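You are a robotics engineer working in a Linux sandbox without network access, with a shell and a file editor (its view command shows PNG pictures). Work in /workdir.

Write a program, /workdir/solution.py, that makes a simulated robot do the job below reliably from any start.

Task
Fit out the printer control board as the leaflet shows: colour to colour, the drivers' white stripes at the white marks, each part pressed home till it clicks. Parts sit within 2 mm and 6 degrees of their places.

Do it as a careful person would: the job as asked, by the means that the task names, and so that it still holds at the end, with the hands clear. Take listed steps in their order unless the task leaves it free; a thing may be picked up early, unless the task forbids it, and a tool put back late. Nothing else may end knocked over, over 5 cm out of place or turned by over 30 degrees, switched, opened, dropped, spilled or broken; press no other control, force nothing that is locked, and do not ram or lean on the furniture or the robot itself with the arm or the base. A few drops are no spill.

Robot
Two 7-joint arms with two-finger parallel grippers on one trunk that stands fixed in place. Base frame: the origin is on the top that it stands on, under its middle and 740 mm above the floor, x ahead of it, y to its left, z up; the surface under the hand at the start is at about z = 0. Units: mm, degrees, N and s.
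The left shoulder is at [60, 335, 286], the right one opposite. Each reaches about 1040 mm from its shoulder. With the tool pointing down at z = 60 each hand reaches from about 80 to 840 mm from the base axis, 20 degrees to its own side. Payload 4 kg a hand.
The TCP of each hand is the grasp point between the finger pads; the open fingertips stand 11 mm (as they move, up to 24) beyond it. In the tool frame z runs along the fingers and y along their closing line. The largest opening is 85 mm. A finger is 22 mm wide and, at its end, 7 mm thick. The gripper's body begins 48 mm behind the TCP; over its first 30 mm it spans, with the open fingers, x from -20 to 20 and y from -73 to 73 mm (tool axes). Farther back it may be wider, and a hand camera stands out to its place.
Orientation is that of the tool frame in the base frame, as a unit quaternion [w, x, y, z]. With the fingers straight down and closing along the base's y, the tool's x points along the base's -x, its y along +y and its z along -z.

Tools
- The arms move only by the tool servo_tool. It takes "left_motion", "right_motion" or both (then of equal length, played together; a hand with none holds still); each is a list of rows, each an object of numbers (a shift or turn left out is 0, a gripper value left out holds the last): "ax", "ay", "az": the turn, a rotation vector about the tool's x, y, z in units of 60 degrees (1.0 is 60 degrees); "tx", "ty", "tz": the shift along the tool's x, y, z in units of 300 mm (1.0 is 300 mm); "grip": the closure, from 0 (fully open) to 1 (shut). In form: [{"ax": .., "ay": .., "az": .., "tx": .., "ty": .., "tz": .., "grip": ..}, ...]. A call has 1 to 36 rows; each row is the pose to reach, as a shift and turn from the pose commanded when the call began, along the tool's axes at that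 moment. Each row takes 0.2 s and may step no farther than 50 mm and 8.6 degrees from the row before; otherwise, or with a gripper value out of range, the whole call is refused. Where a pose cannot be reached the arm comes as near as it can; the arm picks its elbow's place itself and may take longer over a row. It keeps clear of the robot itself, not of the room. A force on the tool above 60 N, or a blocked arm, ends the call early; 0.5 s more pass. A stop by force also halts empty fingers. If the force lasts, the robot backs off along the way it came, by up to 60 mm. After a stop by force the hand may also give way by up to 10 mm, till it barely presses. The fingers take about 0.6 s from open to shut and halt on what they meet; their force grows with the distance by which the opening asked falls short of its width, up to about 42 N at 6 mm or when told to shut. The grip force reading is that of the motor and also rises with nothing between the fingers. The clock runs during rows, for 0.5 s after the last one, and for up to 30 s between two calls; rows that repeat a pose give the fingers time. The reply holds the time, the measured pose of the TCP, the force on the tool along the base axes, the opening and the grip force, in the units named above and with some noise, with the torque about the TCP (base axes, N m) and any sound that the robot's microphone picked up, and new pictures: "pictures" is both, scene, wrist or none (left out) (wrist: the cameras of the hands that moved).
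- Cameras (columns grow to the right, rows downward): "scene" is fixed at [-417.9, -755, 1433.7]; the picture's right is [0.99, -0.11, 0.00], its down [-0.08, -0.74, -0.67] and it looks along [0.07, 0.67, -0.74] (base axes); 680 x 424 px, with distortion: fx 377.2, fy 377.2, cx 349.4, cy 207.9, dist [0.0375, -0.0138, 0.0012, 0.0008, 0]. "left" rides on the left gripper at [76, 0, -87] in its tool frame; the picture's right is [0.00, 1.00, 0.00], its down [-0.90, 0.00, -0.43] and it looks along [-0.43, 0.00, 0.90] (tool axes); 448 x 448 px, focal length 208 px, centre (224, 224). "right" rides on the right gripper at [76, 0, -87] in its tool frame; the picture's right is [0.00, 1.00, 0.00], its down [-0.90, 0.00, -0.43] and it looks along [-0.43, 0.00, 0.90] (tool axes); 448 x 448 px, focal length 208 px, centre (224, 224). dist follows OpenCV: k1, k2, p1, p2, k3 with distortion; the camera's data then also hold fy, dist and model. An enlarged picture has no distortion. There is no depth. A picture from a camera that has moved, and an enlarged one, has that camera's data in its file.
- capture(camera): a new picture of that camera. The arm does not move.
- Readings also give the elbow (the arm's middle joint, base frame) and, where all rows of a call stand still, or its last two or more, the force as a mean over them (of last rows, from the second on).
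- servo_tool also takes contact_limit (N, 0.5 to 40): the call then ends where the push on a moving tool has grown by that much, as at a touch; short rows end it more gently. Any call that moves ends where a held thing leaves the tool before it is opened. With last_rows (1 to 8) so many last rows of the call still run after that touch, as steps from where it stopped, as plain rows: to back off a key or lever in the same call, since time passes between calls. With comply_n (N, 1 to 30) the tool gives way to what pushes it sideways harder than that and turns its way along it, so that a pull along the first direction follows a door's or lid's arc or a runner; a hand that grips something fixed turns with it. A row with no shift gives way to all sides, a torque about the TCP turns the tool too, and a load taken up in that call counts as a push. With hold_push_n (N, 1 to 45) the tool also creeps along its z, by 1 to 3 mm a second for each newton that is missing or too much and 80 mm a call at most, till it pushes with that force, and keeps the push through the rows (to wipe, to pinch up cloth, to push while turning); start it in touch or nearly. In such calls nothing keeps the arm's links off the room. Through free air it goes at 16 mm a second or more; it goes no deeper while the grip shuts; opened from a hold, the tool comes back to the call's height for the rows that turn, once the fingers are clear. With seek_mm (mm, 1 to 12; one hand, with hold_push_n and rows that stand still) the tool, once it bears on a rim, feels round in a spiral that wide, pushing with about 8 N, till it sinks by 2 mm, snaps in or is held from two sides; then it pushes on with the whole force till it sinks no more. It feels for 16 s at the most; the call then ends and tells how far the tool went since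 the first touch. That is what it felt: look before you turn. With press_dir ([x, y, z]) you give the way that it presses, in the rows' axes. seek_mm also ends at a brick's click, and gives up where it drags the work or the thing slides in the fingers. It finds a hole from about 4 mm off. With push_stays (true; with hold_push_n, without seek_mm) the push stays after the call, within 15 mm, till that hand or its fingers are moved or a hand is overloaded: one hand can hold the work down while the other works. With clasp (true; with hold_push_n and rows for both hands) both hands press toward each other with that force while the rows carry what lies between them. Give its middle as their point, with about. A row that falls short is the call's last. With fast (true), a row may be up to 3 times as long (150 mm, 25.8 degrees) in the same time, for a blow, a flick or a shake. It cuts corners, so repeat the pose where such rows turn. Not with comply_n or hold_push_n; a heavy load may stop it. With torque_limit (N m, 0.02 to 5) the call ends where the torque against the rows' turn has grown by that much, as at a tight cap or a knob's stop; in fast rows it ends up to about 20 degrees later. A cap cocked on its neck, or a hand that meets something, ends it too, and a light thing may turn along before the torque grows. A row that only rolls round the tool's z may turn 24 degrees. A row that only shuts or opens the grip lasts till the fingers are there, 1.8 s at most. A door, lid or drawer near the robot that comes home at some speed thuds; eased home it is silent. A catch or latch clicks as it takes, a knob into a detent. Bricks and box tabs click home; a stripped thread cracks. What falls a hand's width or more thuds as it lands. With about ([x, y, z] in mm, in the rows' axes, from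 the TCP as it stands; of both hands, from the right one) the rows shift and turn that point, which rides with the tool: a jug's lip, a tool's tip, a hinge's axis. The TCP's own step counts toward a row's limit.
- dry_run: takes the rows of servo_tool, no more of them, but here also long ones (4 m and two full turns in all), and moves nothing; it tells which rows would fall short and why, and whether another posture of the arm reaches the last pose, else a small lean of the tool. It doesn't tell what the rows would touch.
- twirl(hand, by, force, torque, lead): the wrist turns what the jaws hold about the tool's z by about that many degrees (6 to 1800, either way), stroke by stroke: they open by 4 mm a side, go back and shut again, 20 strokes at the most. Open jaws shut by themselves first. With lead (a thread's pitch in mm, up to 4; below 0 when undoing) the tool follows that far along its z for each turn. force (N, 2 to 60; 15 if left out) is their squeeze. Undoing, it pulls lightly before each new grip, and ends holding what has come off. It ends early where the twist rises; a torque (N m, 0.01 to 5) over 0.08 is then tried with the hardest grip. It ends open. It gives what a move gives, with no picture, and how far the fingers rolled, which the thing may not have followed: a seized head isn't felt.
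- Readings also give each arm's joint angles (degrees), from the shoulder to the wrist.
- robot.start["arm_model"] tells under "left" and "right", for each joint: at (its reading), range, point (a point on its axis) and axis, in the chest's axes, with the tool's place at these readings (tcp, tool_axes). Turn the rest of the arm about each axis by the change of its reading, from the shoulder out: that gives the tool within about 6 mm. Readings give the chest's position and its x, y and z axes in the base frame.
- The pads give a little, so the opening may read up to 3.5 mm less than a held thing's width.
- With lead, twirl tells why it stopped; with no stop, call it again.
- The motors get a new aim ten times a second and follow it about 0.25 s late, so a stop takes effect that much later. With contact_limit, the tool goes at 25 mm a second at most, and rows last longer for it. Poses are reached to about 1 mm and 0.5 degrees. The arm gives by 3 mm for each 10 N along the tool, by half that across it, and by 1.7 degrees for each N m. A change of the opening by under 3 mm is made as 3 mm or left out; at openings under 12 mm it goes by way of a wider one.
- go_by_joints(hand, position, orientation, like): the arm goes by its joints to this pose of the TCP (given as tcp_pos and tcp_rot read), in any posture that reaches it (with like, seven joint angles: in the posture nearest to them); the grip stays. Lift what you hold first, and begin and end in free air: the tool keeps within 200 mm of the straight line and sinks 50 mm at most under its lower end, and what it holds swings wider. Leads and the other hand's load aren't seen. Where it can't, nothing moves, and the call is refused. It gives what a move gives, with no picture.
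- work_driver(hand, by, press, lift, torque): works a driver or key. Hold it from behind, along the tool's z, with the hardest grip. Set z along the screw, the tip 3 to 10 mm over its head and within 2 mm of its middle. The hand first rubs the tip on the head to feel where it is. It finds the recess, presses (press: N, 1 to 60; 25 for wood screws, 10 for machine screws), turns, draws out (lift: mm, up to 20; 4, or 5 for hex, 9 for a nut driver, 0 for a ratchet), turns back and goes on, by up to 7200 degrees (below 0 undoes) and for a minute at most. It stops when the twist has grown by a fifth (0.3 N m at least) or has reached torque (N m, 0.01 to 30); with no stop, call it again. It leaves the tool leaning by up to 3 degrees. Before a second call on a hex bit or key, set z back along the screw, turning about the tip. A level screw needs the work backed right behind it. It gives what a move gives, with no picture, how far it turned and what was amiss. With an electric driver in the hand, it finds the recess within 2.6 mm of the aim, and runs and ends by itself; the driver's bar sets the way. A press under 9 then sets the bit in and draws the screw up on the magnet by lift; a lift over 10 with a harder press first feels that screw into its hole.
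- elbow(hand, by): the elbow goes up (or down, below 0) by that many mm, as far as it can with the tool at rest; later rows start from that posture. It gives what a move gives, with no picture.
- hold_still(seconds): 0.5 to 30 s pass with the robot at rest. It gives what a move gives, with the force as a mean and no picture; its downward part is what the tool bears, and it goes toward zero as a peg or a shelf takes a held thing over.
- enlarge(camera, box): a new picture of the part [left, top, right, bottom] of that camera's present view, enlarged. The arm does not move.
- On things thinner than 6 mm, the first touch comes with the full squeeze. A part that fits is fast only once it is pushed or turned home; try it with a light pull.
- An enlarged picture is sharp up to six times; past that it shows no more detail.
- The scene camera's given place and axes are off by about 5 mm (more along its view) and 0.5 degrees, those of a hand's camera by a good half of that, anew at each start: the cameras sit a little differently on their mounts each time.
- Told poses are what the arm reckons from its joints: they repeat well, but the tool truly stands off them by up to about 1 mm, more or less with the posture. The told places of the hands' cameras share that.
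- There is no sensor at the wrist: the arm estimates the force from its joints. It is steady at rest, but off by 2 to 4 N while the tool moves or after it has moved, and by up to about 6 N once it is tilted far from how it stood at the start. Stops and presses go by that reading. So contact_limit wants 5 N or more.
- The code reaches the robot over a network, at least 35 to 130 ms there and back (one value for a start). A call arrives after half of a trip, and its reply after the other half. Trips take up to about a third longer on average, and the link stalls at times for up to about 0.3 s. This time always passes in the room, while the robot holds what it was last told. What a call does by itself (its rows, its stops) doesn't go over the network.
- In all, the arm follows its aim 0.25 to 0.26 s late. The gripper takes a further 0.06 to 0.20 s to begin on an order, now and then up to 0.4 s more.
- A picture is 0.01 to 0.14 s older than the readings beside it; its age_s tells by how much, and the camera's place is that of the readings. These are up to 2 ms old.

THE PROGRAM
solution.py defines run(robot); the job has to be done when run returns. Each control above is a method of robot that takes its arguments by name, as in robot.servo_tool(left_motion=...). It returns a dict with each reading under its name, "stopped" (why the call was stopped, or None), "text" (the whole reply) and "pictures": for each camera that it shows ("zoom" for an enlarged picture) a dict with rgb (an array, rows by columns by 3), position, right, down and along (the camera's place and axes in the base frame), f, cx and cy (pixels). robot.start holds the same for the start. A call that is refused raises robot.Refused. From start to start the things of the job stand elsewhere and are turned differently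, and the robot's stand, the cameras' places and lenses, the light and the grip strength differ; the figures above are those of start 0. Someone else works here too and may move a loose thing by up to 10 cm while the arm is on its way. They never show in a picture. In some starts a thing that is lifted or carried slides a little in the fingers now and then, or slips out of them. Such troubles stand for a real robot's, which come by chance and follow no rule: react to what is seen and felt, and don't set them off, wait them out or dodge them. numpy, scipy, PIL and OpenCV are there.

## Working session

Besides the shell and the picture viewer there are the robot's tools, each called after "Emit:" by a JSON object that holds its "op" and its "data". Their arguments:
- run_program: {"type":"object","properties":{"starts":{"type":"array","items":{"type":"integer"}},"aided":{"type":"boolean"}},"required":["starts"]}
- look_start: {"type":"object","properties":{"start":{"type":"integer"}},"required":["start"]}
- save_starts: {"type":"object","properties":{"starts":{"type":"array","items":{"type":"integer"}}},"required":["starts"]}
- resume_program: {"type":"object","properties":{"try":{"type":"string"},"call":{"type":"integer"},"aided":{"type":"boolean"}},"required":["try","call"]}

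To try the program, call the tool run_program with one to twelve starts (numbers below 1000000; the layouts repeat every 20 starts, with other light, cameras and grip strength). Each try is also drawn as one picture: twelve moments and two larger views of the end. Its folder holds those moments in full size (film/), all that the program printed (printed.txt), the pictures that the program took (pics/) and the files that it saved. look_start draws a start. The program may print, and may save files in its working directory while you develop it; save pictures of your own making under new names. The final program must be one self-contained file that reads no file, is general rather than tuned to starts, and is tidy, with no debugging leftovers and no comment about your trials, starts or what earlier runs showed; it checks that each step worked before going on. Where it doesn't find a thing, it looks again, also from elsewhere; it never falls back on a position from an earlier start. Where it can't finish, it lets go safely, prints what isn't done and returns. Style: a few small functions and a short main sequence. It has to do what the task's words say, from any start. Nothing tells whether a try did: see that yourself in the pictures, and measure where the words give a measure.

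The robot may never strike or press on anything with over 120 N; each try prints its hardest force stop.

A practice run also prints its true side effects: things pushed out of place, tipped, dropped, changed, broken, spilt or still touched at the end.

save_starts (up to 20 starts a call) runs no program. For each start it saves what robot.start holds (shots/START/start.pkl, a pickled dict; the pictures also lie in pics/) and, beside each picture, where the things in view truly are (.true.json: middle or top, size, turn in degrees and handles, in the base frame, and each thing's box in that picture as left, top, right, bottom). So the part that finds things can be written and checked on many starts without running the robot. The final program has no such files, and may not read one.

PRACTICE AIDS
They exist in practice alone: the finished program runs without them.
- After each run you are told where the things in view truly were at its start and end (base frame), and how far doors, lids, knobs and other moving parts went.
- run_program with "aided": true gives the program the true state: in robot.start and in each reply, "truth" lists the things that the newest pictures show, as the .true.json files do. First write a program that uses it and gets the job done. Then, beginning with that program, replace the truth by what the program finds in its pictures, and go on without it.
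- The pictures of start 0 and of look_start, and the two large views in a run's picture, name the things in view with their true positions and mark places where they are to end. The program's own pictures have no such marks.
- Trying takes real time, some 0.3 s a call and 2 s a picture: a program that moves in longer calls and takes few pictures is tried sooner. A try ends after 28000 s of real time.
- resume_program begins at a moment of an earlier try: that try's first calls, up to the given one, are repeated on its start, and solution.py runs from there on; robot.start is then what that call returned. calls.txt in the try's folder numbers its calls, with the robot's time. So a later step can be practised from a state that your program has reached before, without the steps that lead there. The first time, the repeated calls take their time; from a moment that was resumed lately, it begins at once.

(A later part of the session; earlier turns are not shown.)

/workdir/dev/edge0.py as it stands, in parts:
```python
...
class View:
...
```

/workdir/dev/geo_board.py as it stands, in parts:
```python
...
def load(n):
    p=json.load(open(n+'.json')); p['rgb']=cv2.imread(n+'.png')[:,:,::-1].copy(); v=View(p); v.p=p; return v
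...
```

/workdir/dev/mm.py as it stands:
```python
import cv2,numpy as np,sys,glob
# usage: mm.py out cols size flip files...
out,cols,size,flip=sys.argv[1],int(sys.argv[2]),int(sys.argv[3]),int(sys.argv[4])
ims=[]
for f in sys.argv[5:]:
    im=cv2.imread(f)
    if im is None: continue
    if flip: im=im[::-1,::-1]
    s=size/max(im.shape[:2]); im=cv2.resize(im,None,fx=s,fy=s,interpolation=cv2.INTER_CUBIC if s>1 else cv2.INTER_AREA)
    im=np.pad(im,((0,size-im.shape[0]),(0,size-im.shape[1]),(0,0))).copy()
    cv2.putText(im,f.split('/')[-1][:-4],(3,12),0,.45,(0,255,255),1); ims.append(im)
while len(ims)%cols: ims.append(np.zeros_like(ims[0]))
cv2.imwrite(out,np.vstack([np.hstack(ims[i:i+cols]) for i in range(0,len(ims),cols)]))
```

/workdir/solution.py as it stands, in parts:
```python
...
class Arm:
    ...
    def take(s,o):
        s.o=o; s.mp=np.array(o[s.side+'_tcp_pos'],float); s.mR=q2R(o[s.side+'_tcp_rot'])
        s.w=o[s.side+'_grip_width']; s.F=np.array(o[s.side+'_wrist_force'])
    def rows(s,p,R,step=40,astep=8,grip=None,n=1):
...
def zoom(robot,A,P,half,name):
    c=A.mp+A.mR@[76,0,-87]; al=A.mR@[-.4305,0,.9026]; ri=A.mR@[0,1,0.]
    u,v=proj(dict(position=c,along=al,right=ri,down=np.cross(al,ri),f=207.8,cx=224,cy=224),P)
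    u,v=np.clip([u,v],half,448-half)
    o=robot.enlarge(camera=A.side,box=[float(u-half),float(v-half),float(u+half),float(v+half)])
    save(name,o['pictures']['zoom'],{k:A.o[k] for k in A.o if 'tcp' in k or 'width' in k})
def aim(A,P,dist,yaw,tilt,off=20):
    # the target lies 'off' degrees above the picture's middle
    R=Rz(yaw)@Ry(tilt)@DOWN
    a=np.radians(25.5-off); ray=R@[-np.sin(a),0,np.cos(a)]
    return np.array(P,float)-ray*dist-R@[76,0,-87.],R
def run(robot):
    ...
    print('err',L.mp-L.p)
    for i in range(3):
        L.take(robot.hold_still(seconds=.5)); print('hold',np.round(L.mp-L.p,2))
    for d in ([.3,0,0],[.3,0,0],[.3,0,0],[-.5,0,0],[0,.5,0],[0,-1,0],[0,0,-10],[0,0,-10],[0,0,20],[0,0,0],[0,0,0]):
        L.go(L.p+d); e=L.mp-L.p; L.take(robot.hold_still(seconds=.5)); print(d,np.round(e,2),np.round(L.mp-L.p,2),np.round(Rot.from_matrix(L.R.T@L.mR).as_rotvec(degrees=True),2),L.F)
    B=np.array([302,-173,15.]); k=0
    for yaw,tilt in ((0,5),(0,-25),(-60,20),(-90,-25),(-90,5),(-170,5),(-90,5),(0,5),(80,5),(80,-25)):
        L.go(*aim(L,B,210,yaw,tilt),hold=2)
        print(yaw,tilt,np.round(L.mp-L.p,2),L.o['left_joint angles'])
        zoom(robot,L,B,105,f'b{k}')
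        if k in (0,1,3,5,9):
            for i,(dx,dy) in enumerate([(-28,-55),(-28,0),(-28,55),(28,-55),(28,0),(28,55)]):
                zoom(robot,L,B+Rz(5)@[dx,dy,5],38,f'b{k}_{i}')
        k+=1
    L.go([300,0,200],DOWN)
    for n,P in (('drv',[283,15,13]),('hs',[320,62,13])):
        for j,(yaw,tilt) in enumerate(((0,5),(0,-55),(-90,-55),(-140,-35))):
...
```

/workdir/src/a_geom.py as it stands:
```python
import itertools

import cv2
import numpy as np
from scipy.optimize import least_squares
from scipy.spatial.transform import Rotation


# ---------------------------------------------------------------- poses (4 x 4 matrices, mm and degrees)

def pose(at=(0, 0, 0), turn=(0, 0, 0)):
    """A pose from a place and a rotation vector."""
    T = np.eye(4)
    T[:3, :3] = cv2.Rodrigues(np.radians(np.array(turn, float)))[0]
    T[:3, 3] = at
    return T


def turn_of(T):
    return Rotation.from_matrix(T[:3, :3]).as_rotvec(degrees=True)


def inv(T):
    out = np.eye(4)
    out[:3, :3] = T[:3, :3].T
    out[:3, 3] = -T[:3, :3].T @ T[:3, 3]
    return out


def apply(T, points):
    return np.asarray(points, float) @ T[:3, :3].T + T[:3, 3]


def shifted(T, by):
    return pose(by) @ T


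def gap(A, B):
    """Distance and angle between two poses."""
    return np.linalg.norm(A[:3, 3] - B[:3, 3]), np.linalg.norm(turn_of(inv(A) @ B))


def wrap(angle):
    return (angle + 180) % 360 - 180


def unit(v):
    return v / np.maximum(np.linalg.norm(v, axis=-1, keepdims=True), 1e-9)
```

View /workdir/dev/m.png

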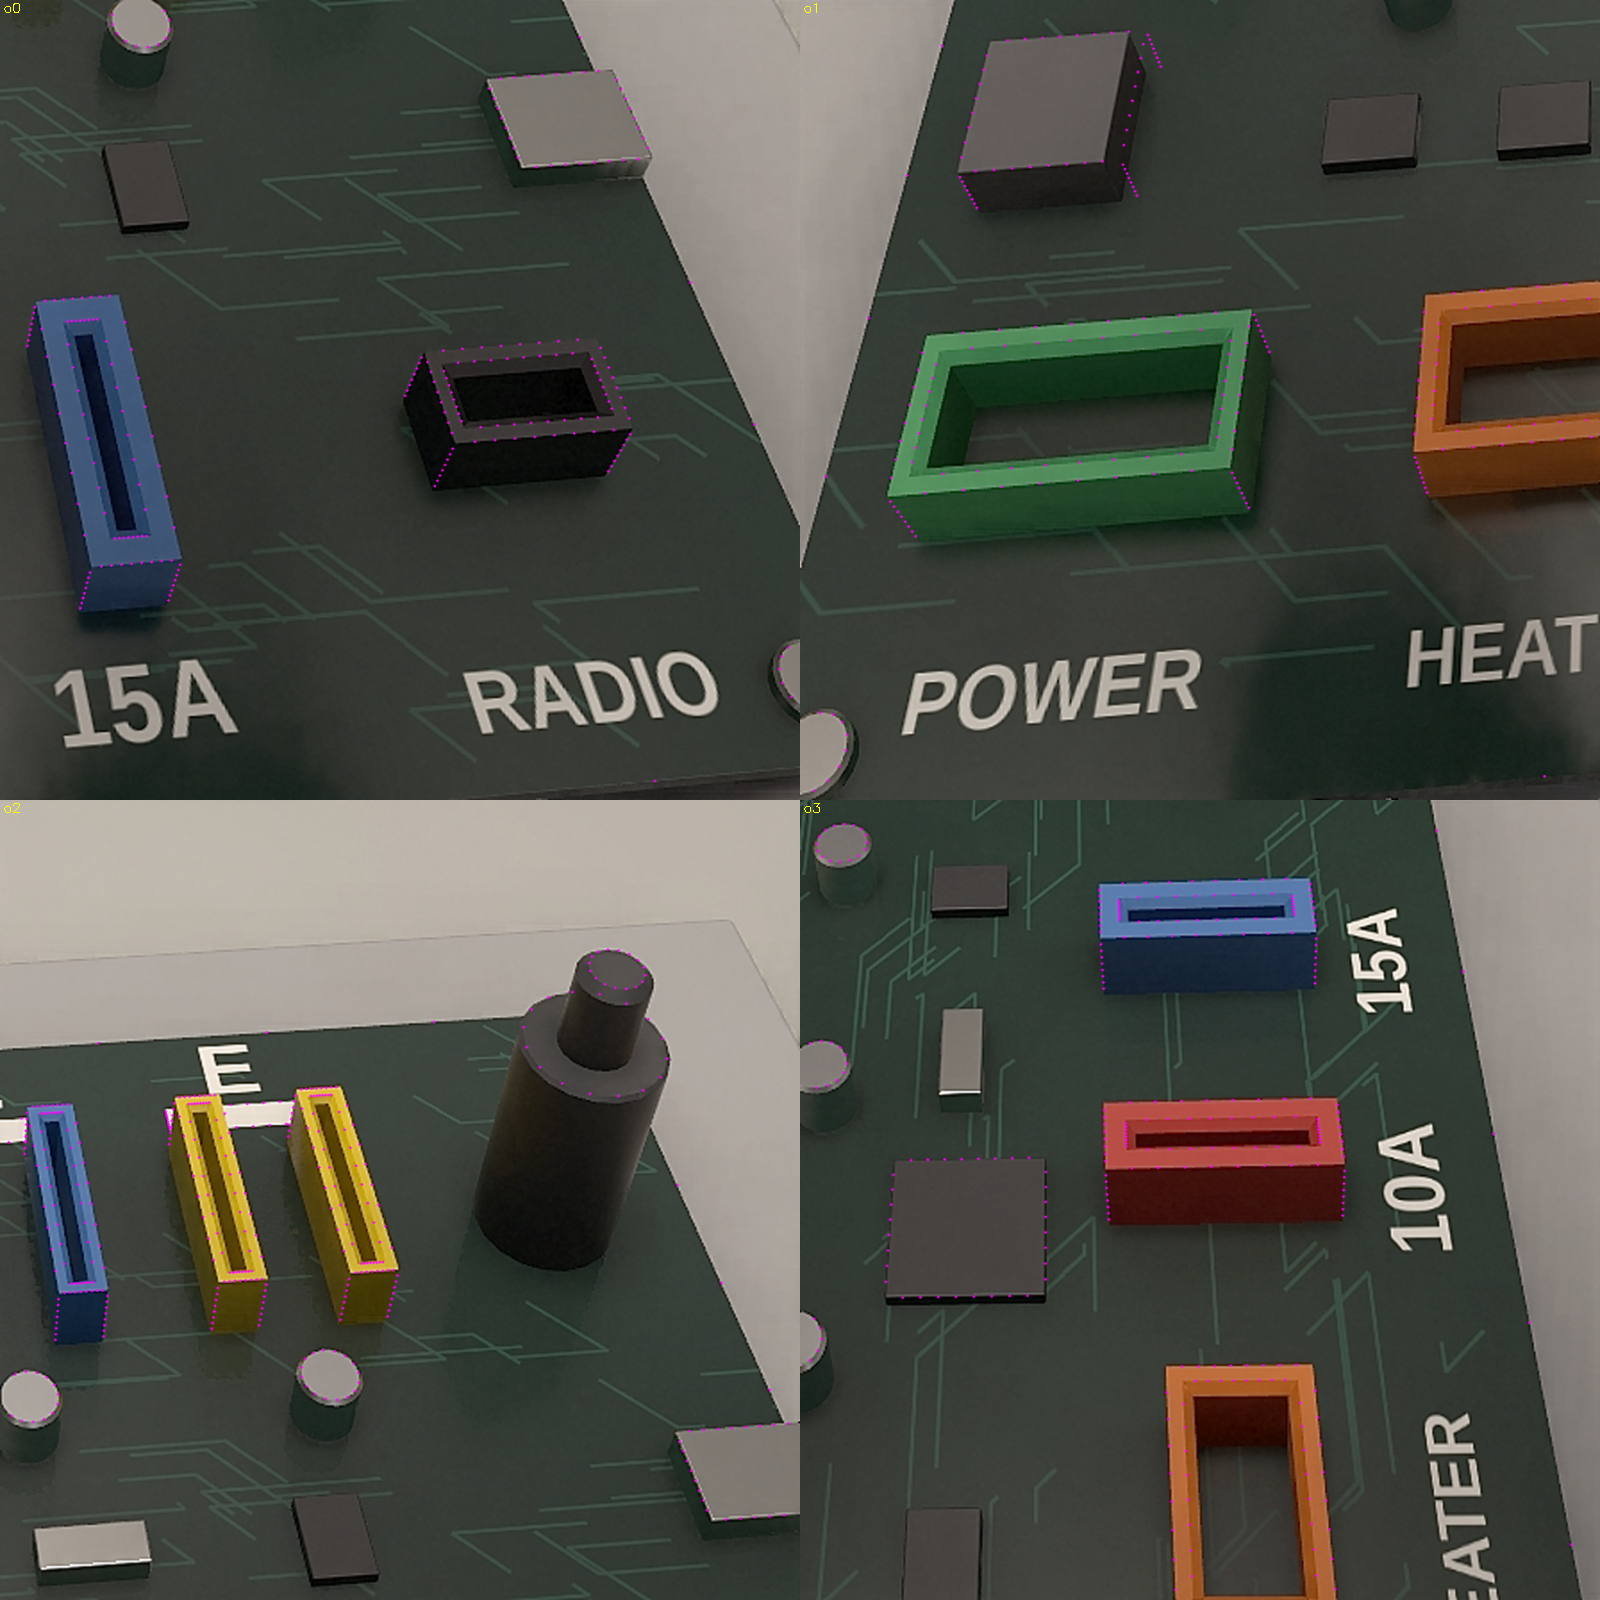

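```bash
cd /workdir; cat > src/d_arm.py <<'E'

# ---------------------------------------------------------------- arms

DOWN = pose(turn=(0, 180, 0))
CAMERA_AT = np.array([76.0, 0, -87])
TABLE_CLEAR = 68


class Setback(Exception):
    """A step did not work; the caller looks again and retries."""


def tool_pose(at, yaw, lean=(0, 0, 0)):
    """The tool pointing down, leaned (about y: above 0 lifts the camera), then turned about the vertical."""
    return pose(at, (0, 0, yaw)) @ pose(turn=lean) @ DOWN


def yaw_and_lean(T):
    x, y, z, w = Rotation.from_matrix((T @ DOWN)[:3, :3]).as_quat()
    yaw = wrap(np.degrees(2 * np.arctan2(z, w)))
    return yaw, turn_of(pose(turn=(0, 0, -yaw)) @ T @ DOWN)


def tip_length(width):
    """How far the fingertips stand beyond the TCP."""
    return np.interp(width, [0, 12, 17, 25, 34, 51, 68, 85], [24.1, 24.5, 24.4, 24, 23.2, 20.8, 16.8, 11])


def hand_boxes(width):
    """The hand as boxes in the tool frame; the first four are the fingers."""
    t, w = tip_length(width), width / 2
    boxes = []
    for s in (-1, 1):
        boxes += [[(-11, s * w, t - 38), (11, s * (w + 7), t)], [(-8, s * (w + 7), t - 44), (8, s * (w + 14), t - 6)]]
    for s in (-1, 1):
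        boxes += [[(-16, s * w, t - 58), (16, s * (w + 28), t - 39)], [(-19, s * w / 2, t - 76), (19, s * (w + 42), t - 58)]]
    boxes += [[(-20, -73, -110), (20, 73, -48)], [(-55, -40, -150), (40, 40, -86)], [(40, -16, -130), (102, 16, -83)],
              [(40, -46, -185), (85, 46, -135)], [(-48, -48, -360), (48, 48, -150)]]
    return np.sort(np.array(boxes, float), axis=1)


def clearance(boxes, T, bodies):
    """The least gap (below 0: overlap) between boxes at pose T and the boxes of the bodies."""
    least = 1e3
    mid, half = boxes.mean(1), (boxes[:, 1] - boxes[:, 0]) / 2
    for others, B in bodies:
        rel = inv(B) @ T
        A = rel[:3, :3].T
        crossed = (A[:, None, [1, 2, 0]] * np.eye(3)[:, [2, 0, 1]] - A[:, None, [2, 0, 1]] * np.eye(3)[:, [1, 2, 0]]).reshape(9, 3)
        axes = unit(np.vstack([np.eye(3), A, crossed[np.linalg.norm(crossed, axis=1) > 0.05]])).T
        apart = np.abs((apply(rel, mid) @ axes)[:, None] - others.mean(1) @ axes)
        span = (half @ np.abs(A @ axes))[:, None] + (others[:, 1] - others[:, 0]) / 2 @ np.abs(axes)
        least = min(least, (apart - span).max(2).min())
    return least


def corners(boxes):
    picks = np.array(list(itertools.product((0, 1), repeat=3)))
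    return boxes[:, picks, np.arange(3)].reshape(-1, 3)


def between(stations, step, turn):
    """Poses along stations given as (x, y, z, yaw, lean vector), at most step and turn apart."""
    poses = []
    for a, b in zip(stations, stations[1:]):
        d = b - a
        count = int(np.ceil(max(np.linalg.norm(d[:3]) / step, np.linalg.norm(d[3:]) / turn, 1e-6)))
        poses += [tool_pose(s[:3], s[3], s[4:]) for s in a + d * np.arange(1, count + 1)[:, None] / count]
    return poses


def station(T):
    yaw, lean = yaw_and_lean(T)
    return np.r_[T[:3, 3], yaw, lean]


class Arm:
    """One arm with its hand and camera."""

    def __init__(self, robot, side):
        self.robot, self.side = robot, side
        start = robot.start
        points = np.array(start["arm_model"][side]["point"]) + start["chest position"]
        self.shoulder = points[1]
        self.upper, self.fore = np.linalg.norm(points[3] - points[1]), np.linalg.norm(points[5] - points[3])
        self.hand = np.linalg.norm(np.array(start["arm_model"][side]["tcp"]) + start["chest position"] - points[5])
        self.mirror = 1 if start["arm_model"][side]["axis"][0][2] > 0 else -1
        self.read(start)
        self.aim = self.home = self.tool
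        self.mount = inv(self.tool) @ View(start["pictures"][side]).T
        self.mount_error = np.eye(4)
        self.load = np.zeros((0, 2, 3))

    def read(self, reply):
        w, x, y, z = reply[self.side + "_tcp_rot"]
        self.tool = pose(reply[self.side + "_tcp_pos"], Rotation.from_quat([x, y, z, w]).as_rotvec(degrees=True))
        self.width = reply[self.side + "_grip_width"]
        self.force = np.array(reply[self.side + "_wrist_force"])
        self.joints = np.array(reply[self.side + "_joint angles"])
        self.elbow = np.array(reply[self.side + "_elbow"])
        self.reply = reply

    def rows(self, poses):
        rows, last = [], np.zeros(3)
        for T in poses:
            step = inv(self.aim) @ T
            turn = turn_of(step)
            turn = min((turn, turn - 360 * unit(turn)), key=lambda option: np.linalg.norm(option - last))
            rows.append(dict(zip(("tx", "ty", "tz", "ax", "ay", "az"), map(float, np.r_[step[:3, 3] / 300, turn / 60]))))
            last = turn
        return rows

    def play(self, poses, opening=None, **options):
        """Run the tool through these poses; True if nothing stopped it."""
        for i in range(0, len(poses), 20):
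            rows = self.rows(poses[i:i + 20])
            if opening is not None:
                rows = [dict(row, grip=float(np.clip(1 - opening / 85, 0, 1))) for row in rows]
            self.read(self.robot.servo_tool(**{self.side + "_motion": rows}, **options))
            self.aim = poses[i:i + 20][-1]
            distance, angle = gap(self.aim, self.tool)
            if self.reply["stopped"] or distance > 3 or angle > 2:
                self.aim = self.tool
                return False
        return True

    def move(self, T, step=40.0, settle=0, **options):
        """Go straight to a pose near by."""
        a, b = station(self.aim), station(T)
        b[3] = a[3] + wrap(b[3] - a[3])
        return self.play(between([a, b], step, 8) + [T] * settle, **options)

    def grip(self, opening):
        self.play([self.aim], opening=opening)

    def boxes(self):
        return np.concatenate([hand_boxes(self.width), self.load])

    def strain(self, T):
        """0 where the arm reaches this pose with ease, 1 and more where it cannot."""
        wrist = apply(T, (0, 0, -self.hand))
        d = np.linalg.norm(wrist - self.shoulder)
        ahead = unit(wrist - self.shoulder)
        along = (d * d + self.upper ** 2 - self.fore ** 2) / (2 * d)
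        elbow = self.shoulder + along * ahead + np.sqrt(max(self.upper ** 2 - along ** 2, 0)) * unit([0, 0, 1] - ahead[2] * ahead)
        bend = np.degrees(np.arccos(np.clip(unit(wrist - elbow) @ T[:3, 2], -1, 1)))
        column = np.linalg.norm((apply(T, [(0, 0, 0), (0, 0, -150), (0, 0, -300), (60, 0, -110)]) - self.shoulder)[:, :2], axis=1).min()
        return max(0, (300 - d) / 45, (d - 660) / 55, (bend - 90) / 22, (190 - column) / 60)

    def winding(self, T):
        """The tool's yaw from the arm's own heading; the last joint allows about 0 to 360 degrees of it."""
        x, y, _ = apply(T, (0, 0, -self.hand)) - self.shoulder
        return (yaw_and_lean(T)[0] - np.degrees(np.arctan2(y, x))) % 360

    def can_follow(self, stations):
        poses = between(stations, 150, 35)
        reply = self.robot.dry_run(**{self.side + "_motion": self.rows(poses[:36])})
        return not reply.get(self.side + " hand would fall short")

    def routes(self, T, bodies):
        """Ways to T that rise over the things on the table, cross and come down."""
        a, b = station(self.aim), station(T)
        points = corners(self.boxes())
        short = wrap(b[3] - a[3])
        for extra, upright, turn in itertools.product((0, 70, 150), (False, True), (short, short - np.sign(short) * 360)):
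            b[3] = a[3] + turn
            a2, b2 = a.copy(), b.copy()
            for s, at in ((a2, self.aim), (b2, T)):
                s[2] = max(s[2], TABLE_CLEAR + extra - (points @ at[2, :3]).min())
            a3, b3 = (s * [1, 1, 1, 1, 0, 0, 0] for s in (a2, b2))
            cross = [a2, a3, b3, b2] if upright else [a2, b2]
            if all(clearance(self.boxes(), P, bodies) > 8 for P in between(cross, 40, 15)):
                yield [a] + cross + [b.copy()]

    def travel(self, T, bodies, opening=None):
        """Go to T without touching the bodies."""
        for fresh in (False, True):
            for stations in itertools.islice(self.routes(T, bodies), 8):
                if self.can_follow(stations):
                    if self.play(between(stations, 45, 8) + [T], opening=opening):
                        return
                    raise Setback(f"the {self.side} arm was stopped on its way")
            if not fresh:
                self.change_posture(T)
        raise Setback(f"the {self.side} arm finds no way")

    def change_posture(self, T):
        """High over the table, take the plain elbow-up posture that suits the goal T."""
        self.move(shifted(self.aim, (0, 0, max(0, 230 - self.aim[2, 3]))))
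        out = (T[:3, 3] - self.shoulder)[:2]
        at = np.r_[self.shoulder[:2] + unit(out) * np.clip(np.linalg.norm(out), 330, 480), 260]
        goal = tool_pose(at, yaw_and_lean(T)[0])
        like = [self.mirror * np.degrees(np.arctan2(out[1], out[0])), 20, 0, 95, 0, 65, self.mirror * (self.winding(T) - 180)]
        x, y, z, w = Rotation.from_matrix(goal[:3, :3]).as_quat()
        try:
            self.read(self.robot.go_by_joints(hand=self.side, position=at.tolist(), orientation=[float(v) for v in (w, x, y, z)],
                                              like=[float(np.clip(v, -170, 170)) for v in like]))
        except self.robot.Refused:
            return
        self.aim = self.tool

    def viewpoint(self, target, distance, yaw, lean=0, above=10):
        """The tool pose that shows the target from that distance, so many degrees above the picture's middle."""
        T = tool_pose((0, 0, 0), yaw, (0, lean, 0))
        a = np.radians(above)
        return shifted(T, target - apply(T @ self.mount, distance * np.array([0, -np.sin(a), np.cos(a)])))

    def zoom(self, target, radius):
        """An enlarged picture of a ball around the target."""
        x, y, z = apply(inv(self.tool @ self.mount @ self.mount_error), target)
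        lens = self.robot.start["pictures"][self.side]
        size = np.array(np.shape(lens["rgb"])[1::-1])
        half = np.clip(lens["f"] * radius * np.linalg.norm([x, y, z]) / z ** 2, size[0] / 12, size.min() / 2)
        u, v = np.clip(lens["f"] * np.array([x, y]) / z + [lens["cx"], lens["cy"]], half, size - half)
        box = [float(b) for b in (u - half, v - half, u + half, v + half)]
        view = View(self.robot.enlarge(camera=self.side, box=box)["pictures"]["zoom"], self.mount_error)
        view.blockers = [(hand_boxes(self.width)[:9], self.tool)]
        return view
E
cat > dev/dbg.py <<'E'
import json
def save(name,v,arm=None):
    cv2.imwrite(name+'.png',v.rgb[:,:,::-1])
    json.dump(dict(right=v.told[:3,0].tolist(),down=v.told[:3,1].tolist(),along=v.told[:3,2].tolist(),position=v.told[:3,3].tolist(),f=v.f,cx=v.c[0]+.5,cy=v.c[1]+.5,
       tool=arm.tool.tolist() if arm else None,width=arm.width if arm else None),open(name+'.json','w'))
np.set_printoptions(precision=2,suppress=True,linewidth=160)
E
cat src/a_geom.py dev/edge0.py src/d_arm.py dev/dbg.py > solution.py; cat >> solution.py <<'E'
def run(robot):
    L,R=Arm(robot,'left'),Arm(robot,'right')
    print(L.mount,R.mount)
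    leaf=(np.array([[(-210,0,-20),(210,330,0)]],float),pose((456,-132,0),(0,0,-86))@pose(turn=(54,0,0)))
    table=(np.array([[(-1000,-1000,-20),(1000,1000,52)]],float),np.eye(4))
    W=[leaf]
    def views(A,name,P,rad,dist,opts):
        for j,(yaw,lean) in enumerate(opts):
            T=A.viewpoint(np.array(P,float),dist,yaw,lean)
            c=clearance(hand_boxes(85),T,[leaf,table])
            if A.strain(T)>1 or c<3: print(name,j,'skip',A.strain(T),c); continue
            try: A.travel(T,W)
            except Setback as e: print(name,j,e); continue
            print(name,j,round(A.strain(T),2),round(A.winding(T)),A.tool[:3,3]-T[:3,3],A.joints,A.reply['t'])
            save(f'{name}{j}',A.zoom(P,rad),A)
            if name=='fan':
                for s in (-1,1): save(f'{name}{j}_{s}',A.zoom(np.add(P,[0,s*65,0]),20),A)
    R.travel(tool_pose((300,-650,250),-10),W)
    B=[302,-173,15]
    views(L,'Lb',B,95,215,[(0,15),(0,-20),(90,0),(180,0)])
    for n,P in (('drv',[233,15,13]),('hs',[320,62,14])):
        views(L,n,P,15,175,[(0,10),(0,-30),(90,-35),(180,-30),(270,-35)])
    L.travel(tool_pose((300,300,250),0),W)
    views(R,'Rb',B,95,215,[(0,15),(0,-20),(-90,0),(180,0)])
    for n,P in (('fuse',[200,-393,11]),('bfuse',[238,-455,19]),('gtb',[201,-319,15]),('otb',[254,-314,15]),('radio',[290,-435,17]),('fan',[368,-395,14])):
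        views(R,n,P,95 if n=='fan' else 15,180,[(180,-30),(180,0),(90,-35),(270,-35),(0,10)])
E
```

```text
(no output)
```

Emit:
{"op": "run_program", "data": {"starts": [1]}}

```text
start 1: the program ran to its end; ended at 217 s after 179 calls; force stops 0; side effects: none; picture: runs/007_start1/film.png
truly, at the start (base frame, mm): printer control board middle [302.0, -173.0, 25.0], turned -85.0 degrees; red stepper driver middle [233.0, 95.0, 13.0], turned -90.0 degrees; green stepper driver middle [233.0, 15.0, 13.0], turned -90.0 degrees; blue stepper driver middle [283.0, 95.0, 13.0], turned -90.0 degrees; yellow stepper driver middle [283.0, 15.0, 13.0], turned -90.0 degrees; red heat sink middle [375.0, 126.0, 14.0], turned 162.0 degrees; green heat sink middle [320.0, 62.0, 14.0], turned -153.0 degrees; blue heat sink middle [395.0, 55.0, 14.0], turned -164.0 degrees; yellow heat sink middle [353.0, 76.0, 14.0], turned -82.0 degrees; red fuse middle [200.0, -393.0, 11.0], turned -179.0 degrees; blue fuse middle [238.0, -455.0, 19.0], turned -90.0 degrees; green terminal block middle [201.0, -319.0, 15.0], turned -35.0 degrees; orange terminal block middle [254.0, -314.0, 15.0], turned -107.0 degrees; radio module middle [290.0, -435.0, 17.0], turned -90.0 degrees; fan bridge middle [368.0, -395.0, 14.0], turned -90.0 degrees; control board leaflet middle [553.0, -125.0, 133.0], turned -86.0 degrees
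truly, at the end (base frame, mm): printer control board middle [302.0, -173.0, 25.0], turned -85.0 degrees; red stepper driver middle [233.0, 95.0, 13.0], turned -90.0 degrees; green stepper driver middle [233.0, 15.0, 13.0], turned -90.0 degrees; blue stepper driver middle [283.0, 95.0, 13.0], turned -90.0 degrees; yellow stepper driver middle [283.0, 15.0, 13.0], turned -90.0 degrees; red heat sink middle [375.0, 126.0, 14.0], turned 162.0 degrees; green heat sink middle [320.0, 62.0, 14.0], turned -153.0 degrees; blue heat sink middle [395.0, 55.0, 14.0], turned -164.0 degrees; yellow heat sink middle [353.0, 76.0, 14.0], turned -82.0 degrees; red fuse middle [200.0, -393.0, 11.0], turned -179.0 degrees; blue fuse middle [238.0, -455.0, 19.0], turned -90.0 degrees; green terminal block middle [201.0, -319.0, 15.0], turned -35.0 degrees; orange terminal block middle [254.0, -314.0, 15.0], turned -107.0 degrees; radio module middle [290.0, -435.0, 17.0], turned -90.0 degrees; fan bridge middle [368.0, -395.0, 14.0], turned -90.0 degrees; fuse parts board middle [308.0, -395.0, 8.0], turned -90.0 degrees
b 1 skip 1.3096755735425707 67.79287733942229
Rb 2 0 239 [-0.39 -0.12 -0.29] [ 21.4  12.9  -9.4 130.7   3.5  36.6  56.6] 72.7
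Rb 3 0 144 [-0.52  0.19  0.11] [ 40.4  11.8   6.4 131.9  -2.2  36.6 -32.3] 76.5
fuse 0 0.37 190 [-0.94 -0.4   0.22] [  2.8  28.6  19.  129.7  -1.   52.1  17.2] 79.1
fuse 1 skip 2.807198633417565 33.95032285610547
fuse 2 0.46 152 [-0.2  -0.42  0.78] [-35.5  33.2  36.5 134.  -33.3  60.   10.8] 83.0
fuse 3 skip 1.9586780570764188 30.202935054172897
fuse 4 0.75 14 [-0.9  -0.1   0.43] [-149.7  -31.  -112.3  139.3  -34.8   42.3 -115. ] 89.8
bfuse 0 0 199 [-0.14 -0.2   0.72] [-164.5  -42.9 -123.   117.9  -17.8   62.4   52.9] 97.5
bfuse 1 skip 1.5516343214972457 41.95032285610547
bfuse 2 0 151 [-0.2  -0.22  0.18] [-50.2  33.2  15.8 120.3 -24.8  63.   -5.4] 108.7
bfuse 3 skip 2.021534261269993 38.2029350541729
bfuse 4 0 24 [ 0.   -0.5  -0.57] [  19.7   30.5   60.3  131.8  -28.8   43.9 -118.3] 112.8
gtb 0 0.51 177 [-0.04 -1.5  -1.08] [-11.   28.6 -17.  129.5   6.6  53.3 -11.4] 120.1
gtb 1 skip 2.924106277214329 37.95032285610547
gtb 2 skip 1.240895049256201 34.2029350541729
gtb 3 0.73 212 [ 0.1  -0.98 -0.72] [ 30.4  32.2 -34.5 139.8  38.5  55.6 -10. ] 124.0
gtb 4 0.83 356 [-0.5  -1.3  -1.17] [  30.    17.8   33.9  142.3  -15.9   33.9 -162.4] 134.5
otb 0 0 177 [-0.84 -0.9  -0.98] [ 22.1  32.7  27.3 121.1 -13.4  60.6  15. ] 142.5
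otb 1 skip 2.046461394378196 37.95032285610547
otb 2 0.56 133 [-0.4  -0.92 -0.32] [-12.6  32.3  43.1 139.6 -46.7  60.7   6.7] 146.4
otb 3 0 221 [-0.6  -0.08 -1.22] [ 57.5  29.   11.7 134.7  25.4  46.2  21.7] 153.1
otb 4 0 356 [ 0.2  -1.   -1.07] [  54.1   38.7   74.6  134.1  -42.9   54.2 -128.3] 162.3
radio 0 0 194 [-0.44 -0.5  -0.58] [  3.1  36.2  25.8 111.7  -4.6  63.4  24.9] 169.3
radio 1 0.95 206 [-0.2  -0.5  -0.15] [ -7.9  12.8  23.4 142.7 -11.4  25.7  41.1] 171.5
radio 2 0 143 [-0.7  -0.72 -0.72] [-27.1  38.5  37.7 118.6 -38.5  71.    1.5] 175.6
radio 3 0.86 246 [-0.6  -0.88 -0.72] [ 35.5  26.5  16.2 142.4  48.3  35.5  24.3] 182.4
radio 4 0 17 [-0.2  -0.9  -0.67] [  29.3   41.6   70.7  125.   -40.6   55.6 -113.1] 191.6
fan 0 0 187 [-0.34 -0.9  -0.98] [ 4.2 41.8 18.8 97.5 -5.8 72.1 16.3] 198.5
fan 1 0 192 [-0.6  -0.4  -0.45] [  0.6  18.9  16.8 132.8 -10.1  29.5  24.2] 200.9
fan 2 0 131 [ 0.   -1.22 -0.92] [-21.   38.7  29.2 114.  -43.1  69.1 -11.5] 205.2
fan 3 0 245 [-0.   -0.98 -1.42] [ 29.1  31.6   6.8 126.6  42.   45.5  31. ] 212.2
fan 4 0 8 [-0.1  -0.9  -0.77] [-44.9  44.6 -55.2 110.   40.9  60.  148.9] 216.7
```

```bash
cd /workdir; d=$(ls -d runs/*|tail -1); head -40 $d/printed.txt | cut -c1-200; grep -c . $d/calls.txt; grep go_by $d/calls.txt
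```

```text
[[  0.    -0.9   -0.43  76.9 ]
 [  1.     0.     0.    -0.4 ]
 [ -0.    -0.43   0.9  -87.1 ]
 [  0.     0.     0.     1.  ]] [[  0.    -0.9   -0.43  76.03]
 [  1.     0.     0.     0.22]
 [  0.    -0.43   0.9  -87.55]
 [  0.     0.     0.     1.  ]]
Lb 0 0 54 [-0.46  0.51 -0.36] [ 50.2  52.9  -7.2  59.3  -6.8  76.9 127. ] 4.6
Lb 1 0 78 [0.12 0.31 0.15] [82.8 38.8  9.6 88.3 17.4 49.6 93.3] 7.0
Lb 2 0 154 [0.09 0.16 0.19] [ 76.2  41.4  22.8  81.3 -17.1  61.   39.9] 10.9
Lb 3 0 247 [-0.36  0.09 -0.31] [ 89.8  46.8  44.7  80.1 -34.   66.8 -40.7] 14.7
drv 0 0 50 [-0.51 -0.51  0.03] [ 41.8  32.7 -10.3 110.2  -3.4  43.8 131.5] 21.4
drv 1 0 90 [0.01 0.29 0.36] [114.9  30.6  34.7 131.   33.6  23.6  64.5] 24.2
drv 2 0 162 [ 0.01  0.43 -0.24] [ 91.4  52.3  35.8  85.9 -10.6  80.7  35.2] 28.0
drv 3 0 223 [-0.31 -0.29  0.06] [ 73.   47.8  49.3 102.7 -47.1  81.8  -2.1] 31.8
drv 4 skip 1.844315725566712 29.816175553551275
hs 0 0 37 [0.39 0.09 0.03] [ 38.9  34.8   3.4 104.2 -10.3  49.6 151.4] 38.8
hs 1 0.08 72 [ 0.01  0.29 -0.04] [107.7  32.4  50.3 137.   18.5   7.8  96.8] 41.5
hs 2 0 152 [0.21 0.53 0.06] [ 88.5  56.4  51.   88.  -16.2  78.1  53.6] 45.3
hs 3 0 213 [-0.31  0.21  0.46] [ 65.6  56.9  61.5  94.3 -49.4  93.5  10.5] 49.1
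hs 4 0.57 286 [-0.41  0.27  0.06] [ 63.8  50.8  76.2 140.6 -85.   85.3 -19.5] 53.0
Rb 0 0 336 [-0.62  0.21  0.15] [  58.6   34.9   52.3  112.4  -32.3   65.  -169. ] 63.7
Rb 1 skip 1.3096755735425707 67.79287733942229
Rb 2 0 239 [-0.39 -0.12 -0.29] [ 21.4  12.9  -9.4 130.7   3.5  36.6  56.6] 72.7
Rb 3 0 144 [-0.52  0.19  0.11] [ 40.4  11.8   6.4 131.9  -2.2  36.6 -32.3] 76.5
fuse 0 0.37 190 [-0.94 -0.4   0.22] [  2.8  28.6  19.  129.7  -1.   52.1  17.2] 79.1
fuse 1 skip 2.807198633417565 33.95032285610547
fuse 2 0.46 152 [-0.2  -0.42  0.78] [-35.5  33.2  36.5 134.  -33.3  60.   10.8] 83.0
fuse 3 skip 1.9586780570764188 30.202935054172897
fuse 4 0.75 14 [-0.9  -0.1   0.43] [-149.7  -31.  -112.3  139.3  -34.8   42.3 -115. ] 89.8
bfuse 0 0 199 [-0.14 -0.2   0.72] [-164.5  -42.9 -123.   117.9  -17.8   62.4   52.9] 97.5
bfuse 1 skip 1.5516343214972457 41.95032285610547
bfuse 2 0 151 [-0.2  -0.22  0.18] [-50.2  33.2  15.8 120.3 -24.8  63.   -5.4] 108.7
bfuse 3 skip 2.021534261269993 38.2029350541729
bfuse 4 0 24 [ 0.   -0.5  -0.57] [  19.7   30.5   60.3  131.8  -28.8   43.9 -118.3] 112.8
gtb 0 0.51 177 [-0.04 -1.5  -1.08] [-11.   28.6 -17.  129.5   6.6  53.3 -11.4] 120.1
gtb 1 skip 2.924106277214329 37.95032285610547
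gtb 2 skip 1.240895049256201 34.2029350541729
gtb 3 0.73 212 [ 0.1  -0.98 -0.72] [ 30.4  32.2 -34.5 139.8  38.5  55.6 -10. ] 124.0
gtb 4 0.83 356 [-0.5  -1.3  -1.17] [  30.    17.8   33.9  142.3  -15.9   33.9 -162.4] 134.5
179
84 106.4 s go_by_joints
```

```bash
cd /workdir; cat > dev/geo_parts.py <<'E'
exec(open('dev/geo_board.py').read().split("if __name__")[0])
np.set_printoptions(precision=2,suppress=True,linewidth=160)
import pickle
d='runs/007_start1/'
for pre in ('Lb','drv','Rb','fan'):
    for n in sorted(glob.glob(d+pre+'?.png')):
        v=load(n[:-4]); M=inv(np.array(v.p['tool']))@v.T; print(n[-9:],M[:3,3],turn_of(inv(pose(turn=(0,-25.5,0))@pose(turn=(0,0,90)))@M))
for s in range(6):
    st=pickle.load(open(f'shots/{s}/start.pkl','rb'))
    for side in ('left','right'):
        w,x,y,z=st[side+'_tcp_rot']; T=pose(st[side+'_tcp_pos'],Rotation.from_quat([x,y,z,w]).as_rotvec(degrees=True))
        M=inv(T)@View(st['pictures'][side]).T; print(s,side,M[:3,3],turn_of(inv(pose(turn=(0,-25.5,0))@pose(turn=(0,0,90)))@M))
E
python3 dev/geo_parts.py;  d=runs/007_start1; python3 dev/mm.py dev/m.png 4 400 1 $d/drv?.png $d/hs{0,3}.png $d/fuse4.png $d/bfuse2.png $d/radio{0,1,2,3}.png
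```

```text
1/Lb0.png [ 76.73  -0.27 -86.95] [-0.    0.01 -0.06]
1/Lb1.png [ 76.96  -0.48 -87.03] [ 0.04  0.1  -0.02]
1/Lb2.png [ 76.73   0.57 -87.12] [ 0.08 -0.03 -0.08]
1/Lb3.png [ 76.     0.34 -87.1 ] [ 0.05  0.   -0.16]
/drv0.png [ 77.02  -0.5  -86.84] [-0.01  0.1  -0.09]
/drv1.png [ 76.65  -0.3  -87.1 ] [-0.03  0.04 -0.04]
/drv2.png [ 76.51   0.42 -87.27] [-0.04  0.05 -0.06]
/drv3.png [ 75.91   0.63 -86.95] [ 0.04  0.04 -0.1 ]
1/Rb0.png [ 76.57  -0.1  -86.49] [-0.03  0.04 -0.09]
1/Rb2.png [ 76.4   -0.01 -87.  ] [ 0.04  0.01 -0.11]
1/Rb3.png [ 76.33   0.23 -86.95] [ 0.01 -0.04 -0.09]
/fan0.png [ 76.11  -0.1  -87.03] [ 0.06 -0.02 -0.03]
/fan1.png [ 76.45  -0.18 -87.01] [ 0.07  0.09 -0.07]
/fan2.png [ 75.88  -0.03 -86.88] [ 0.02  0.05 -0.12]
/fan3.png [ 76.1    0.02 -86.98] [-0.03  0.01 -0.02]
/fan4.png [ 76.34   0.25 -87.  ] [-0.01 -0.02 -0.05]
0 left [ 76.6   -0.03 -87.  ] [0.01 0.03 0.05]
0 right [ 76.23  -0.05 -86.95] [ 0.03 -0.02  0.06]
1 left [ 76.9  -0.4 -87.1] [ 0.03  0.05 -0.08]
1 right [ 76.03   0.22 -87.55] [ 0.06  0.05 -0.16]
2 left [ 76.1  -0.3 -87.3] [ 0.11  0.02 -0.06]
2 right [ 76.4   0.  -86.8] [ 0.05 -0.02 -0.06]
3 left [ 76.5  -0.7 -87. ] [ 0.07 -0.05  0.06]
3 right [ 76.5   0.1 -86.9] [ 0.12 -0.    0.05]
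4 left [ 75.8  -0.4 -86.5] [ 0.06 -0.04 -0.04]
4 right [ 76.5   0.1 -87. ] [ 0.08 -0.05 -0.05]
5 left [ 76.    -0.37 -87.1 ] [-0.03  0.11 -0.05]
5 right [ 76.7   0.2 -86.7] [-0.03 -0.01 -0.04]
```

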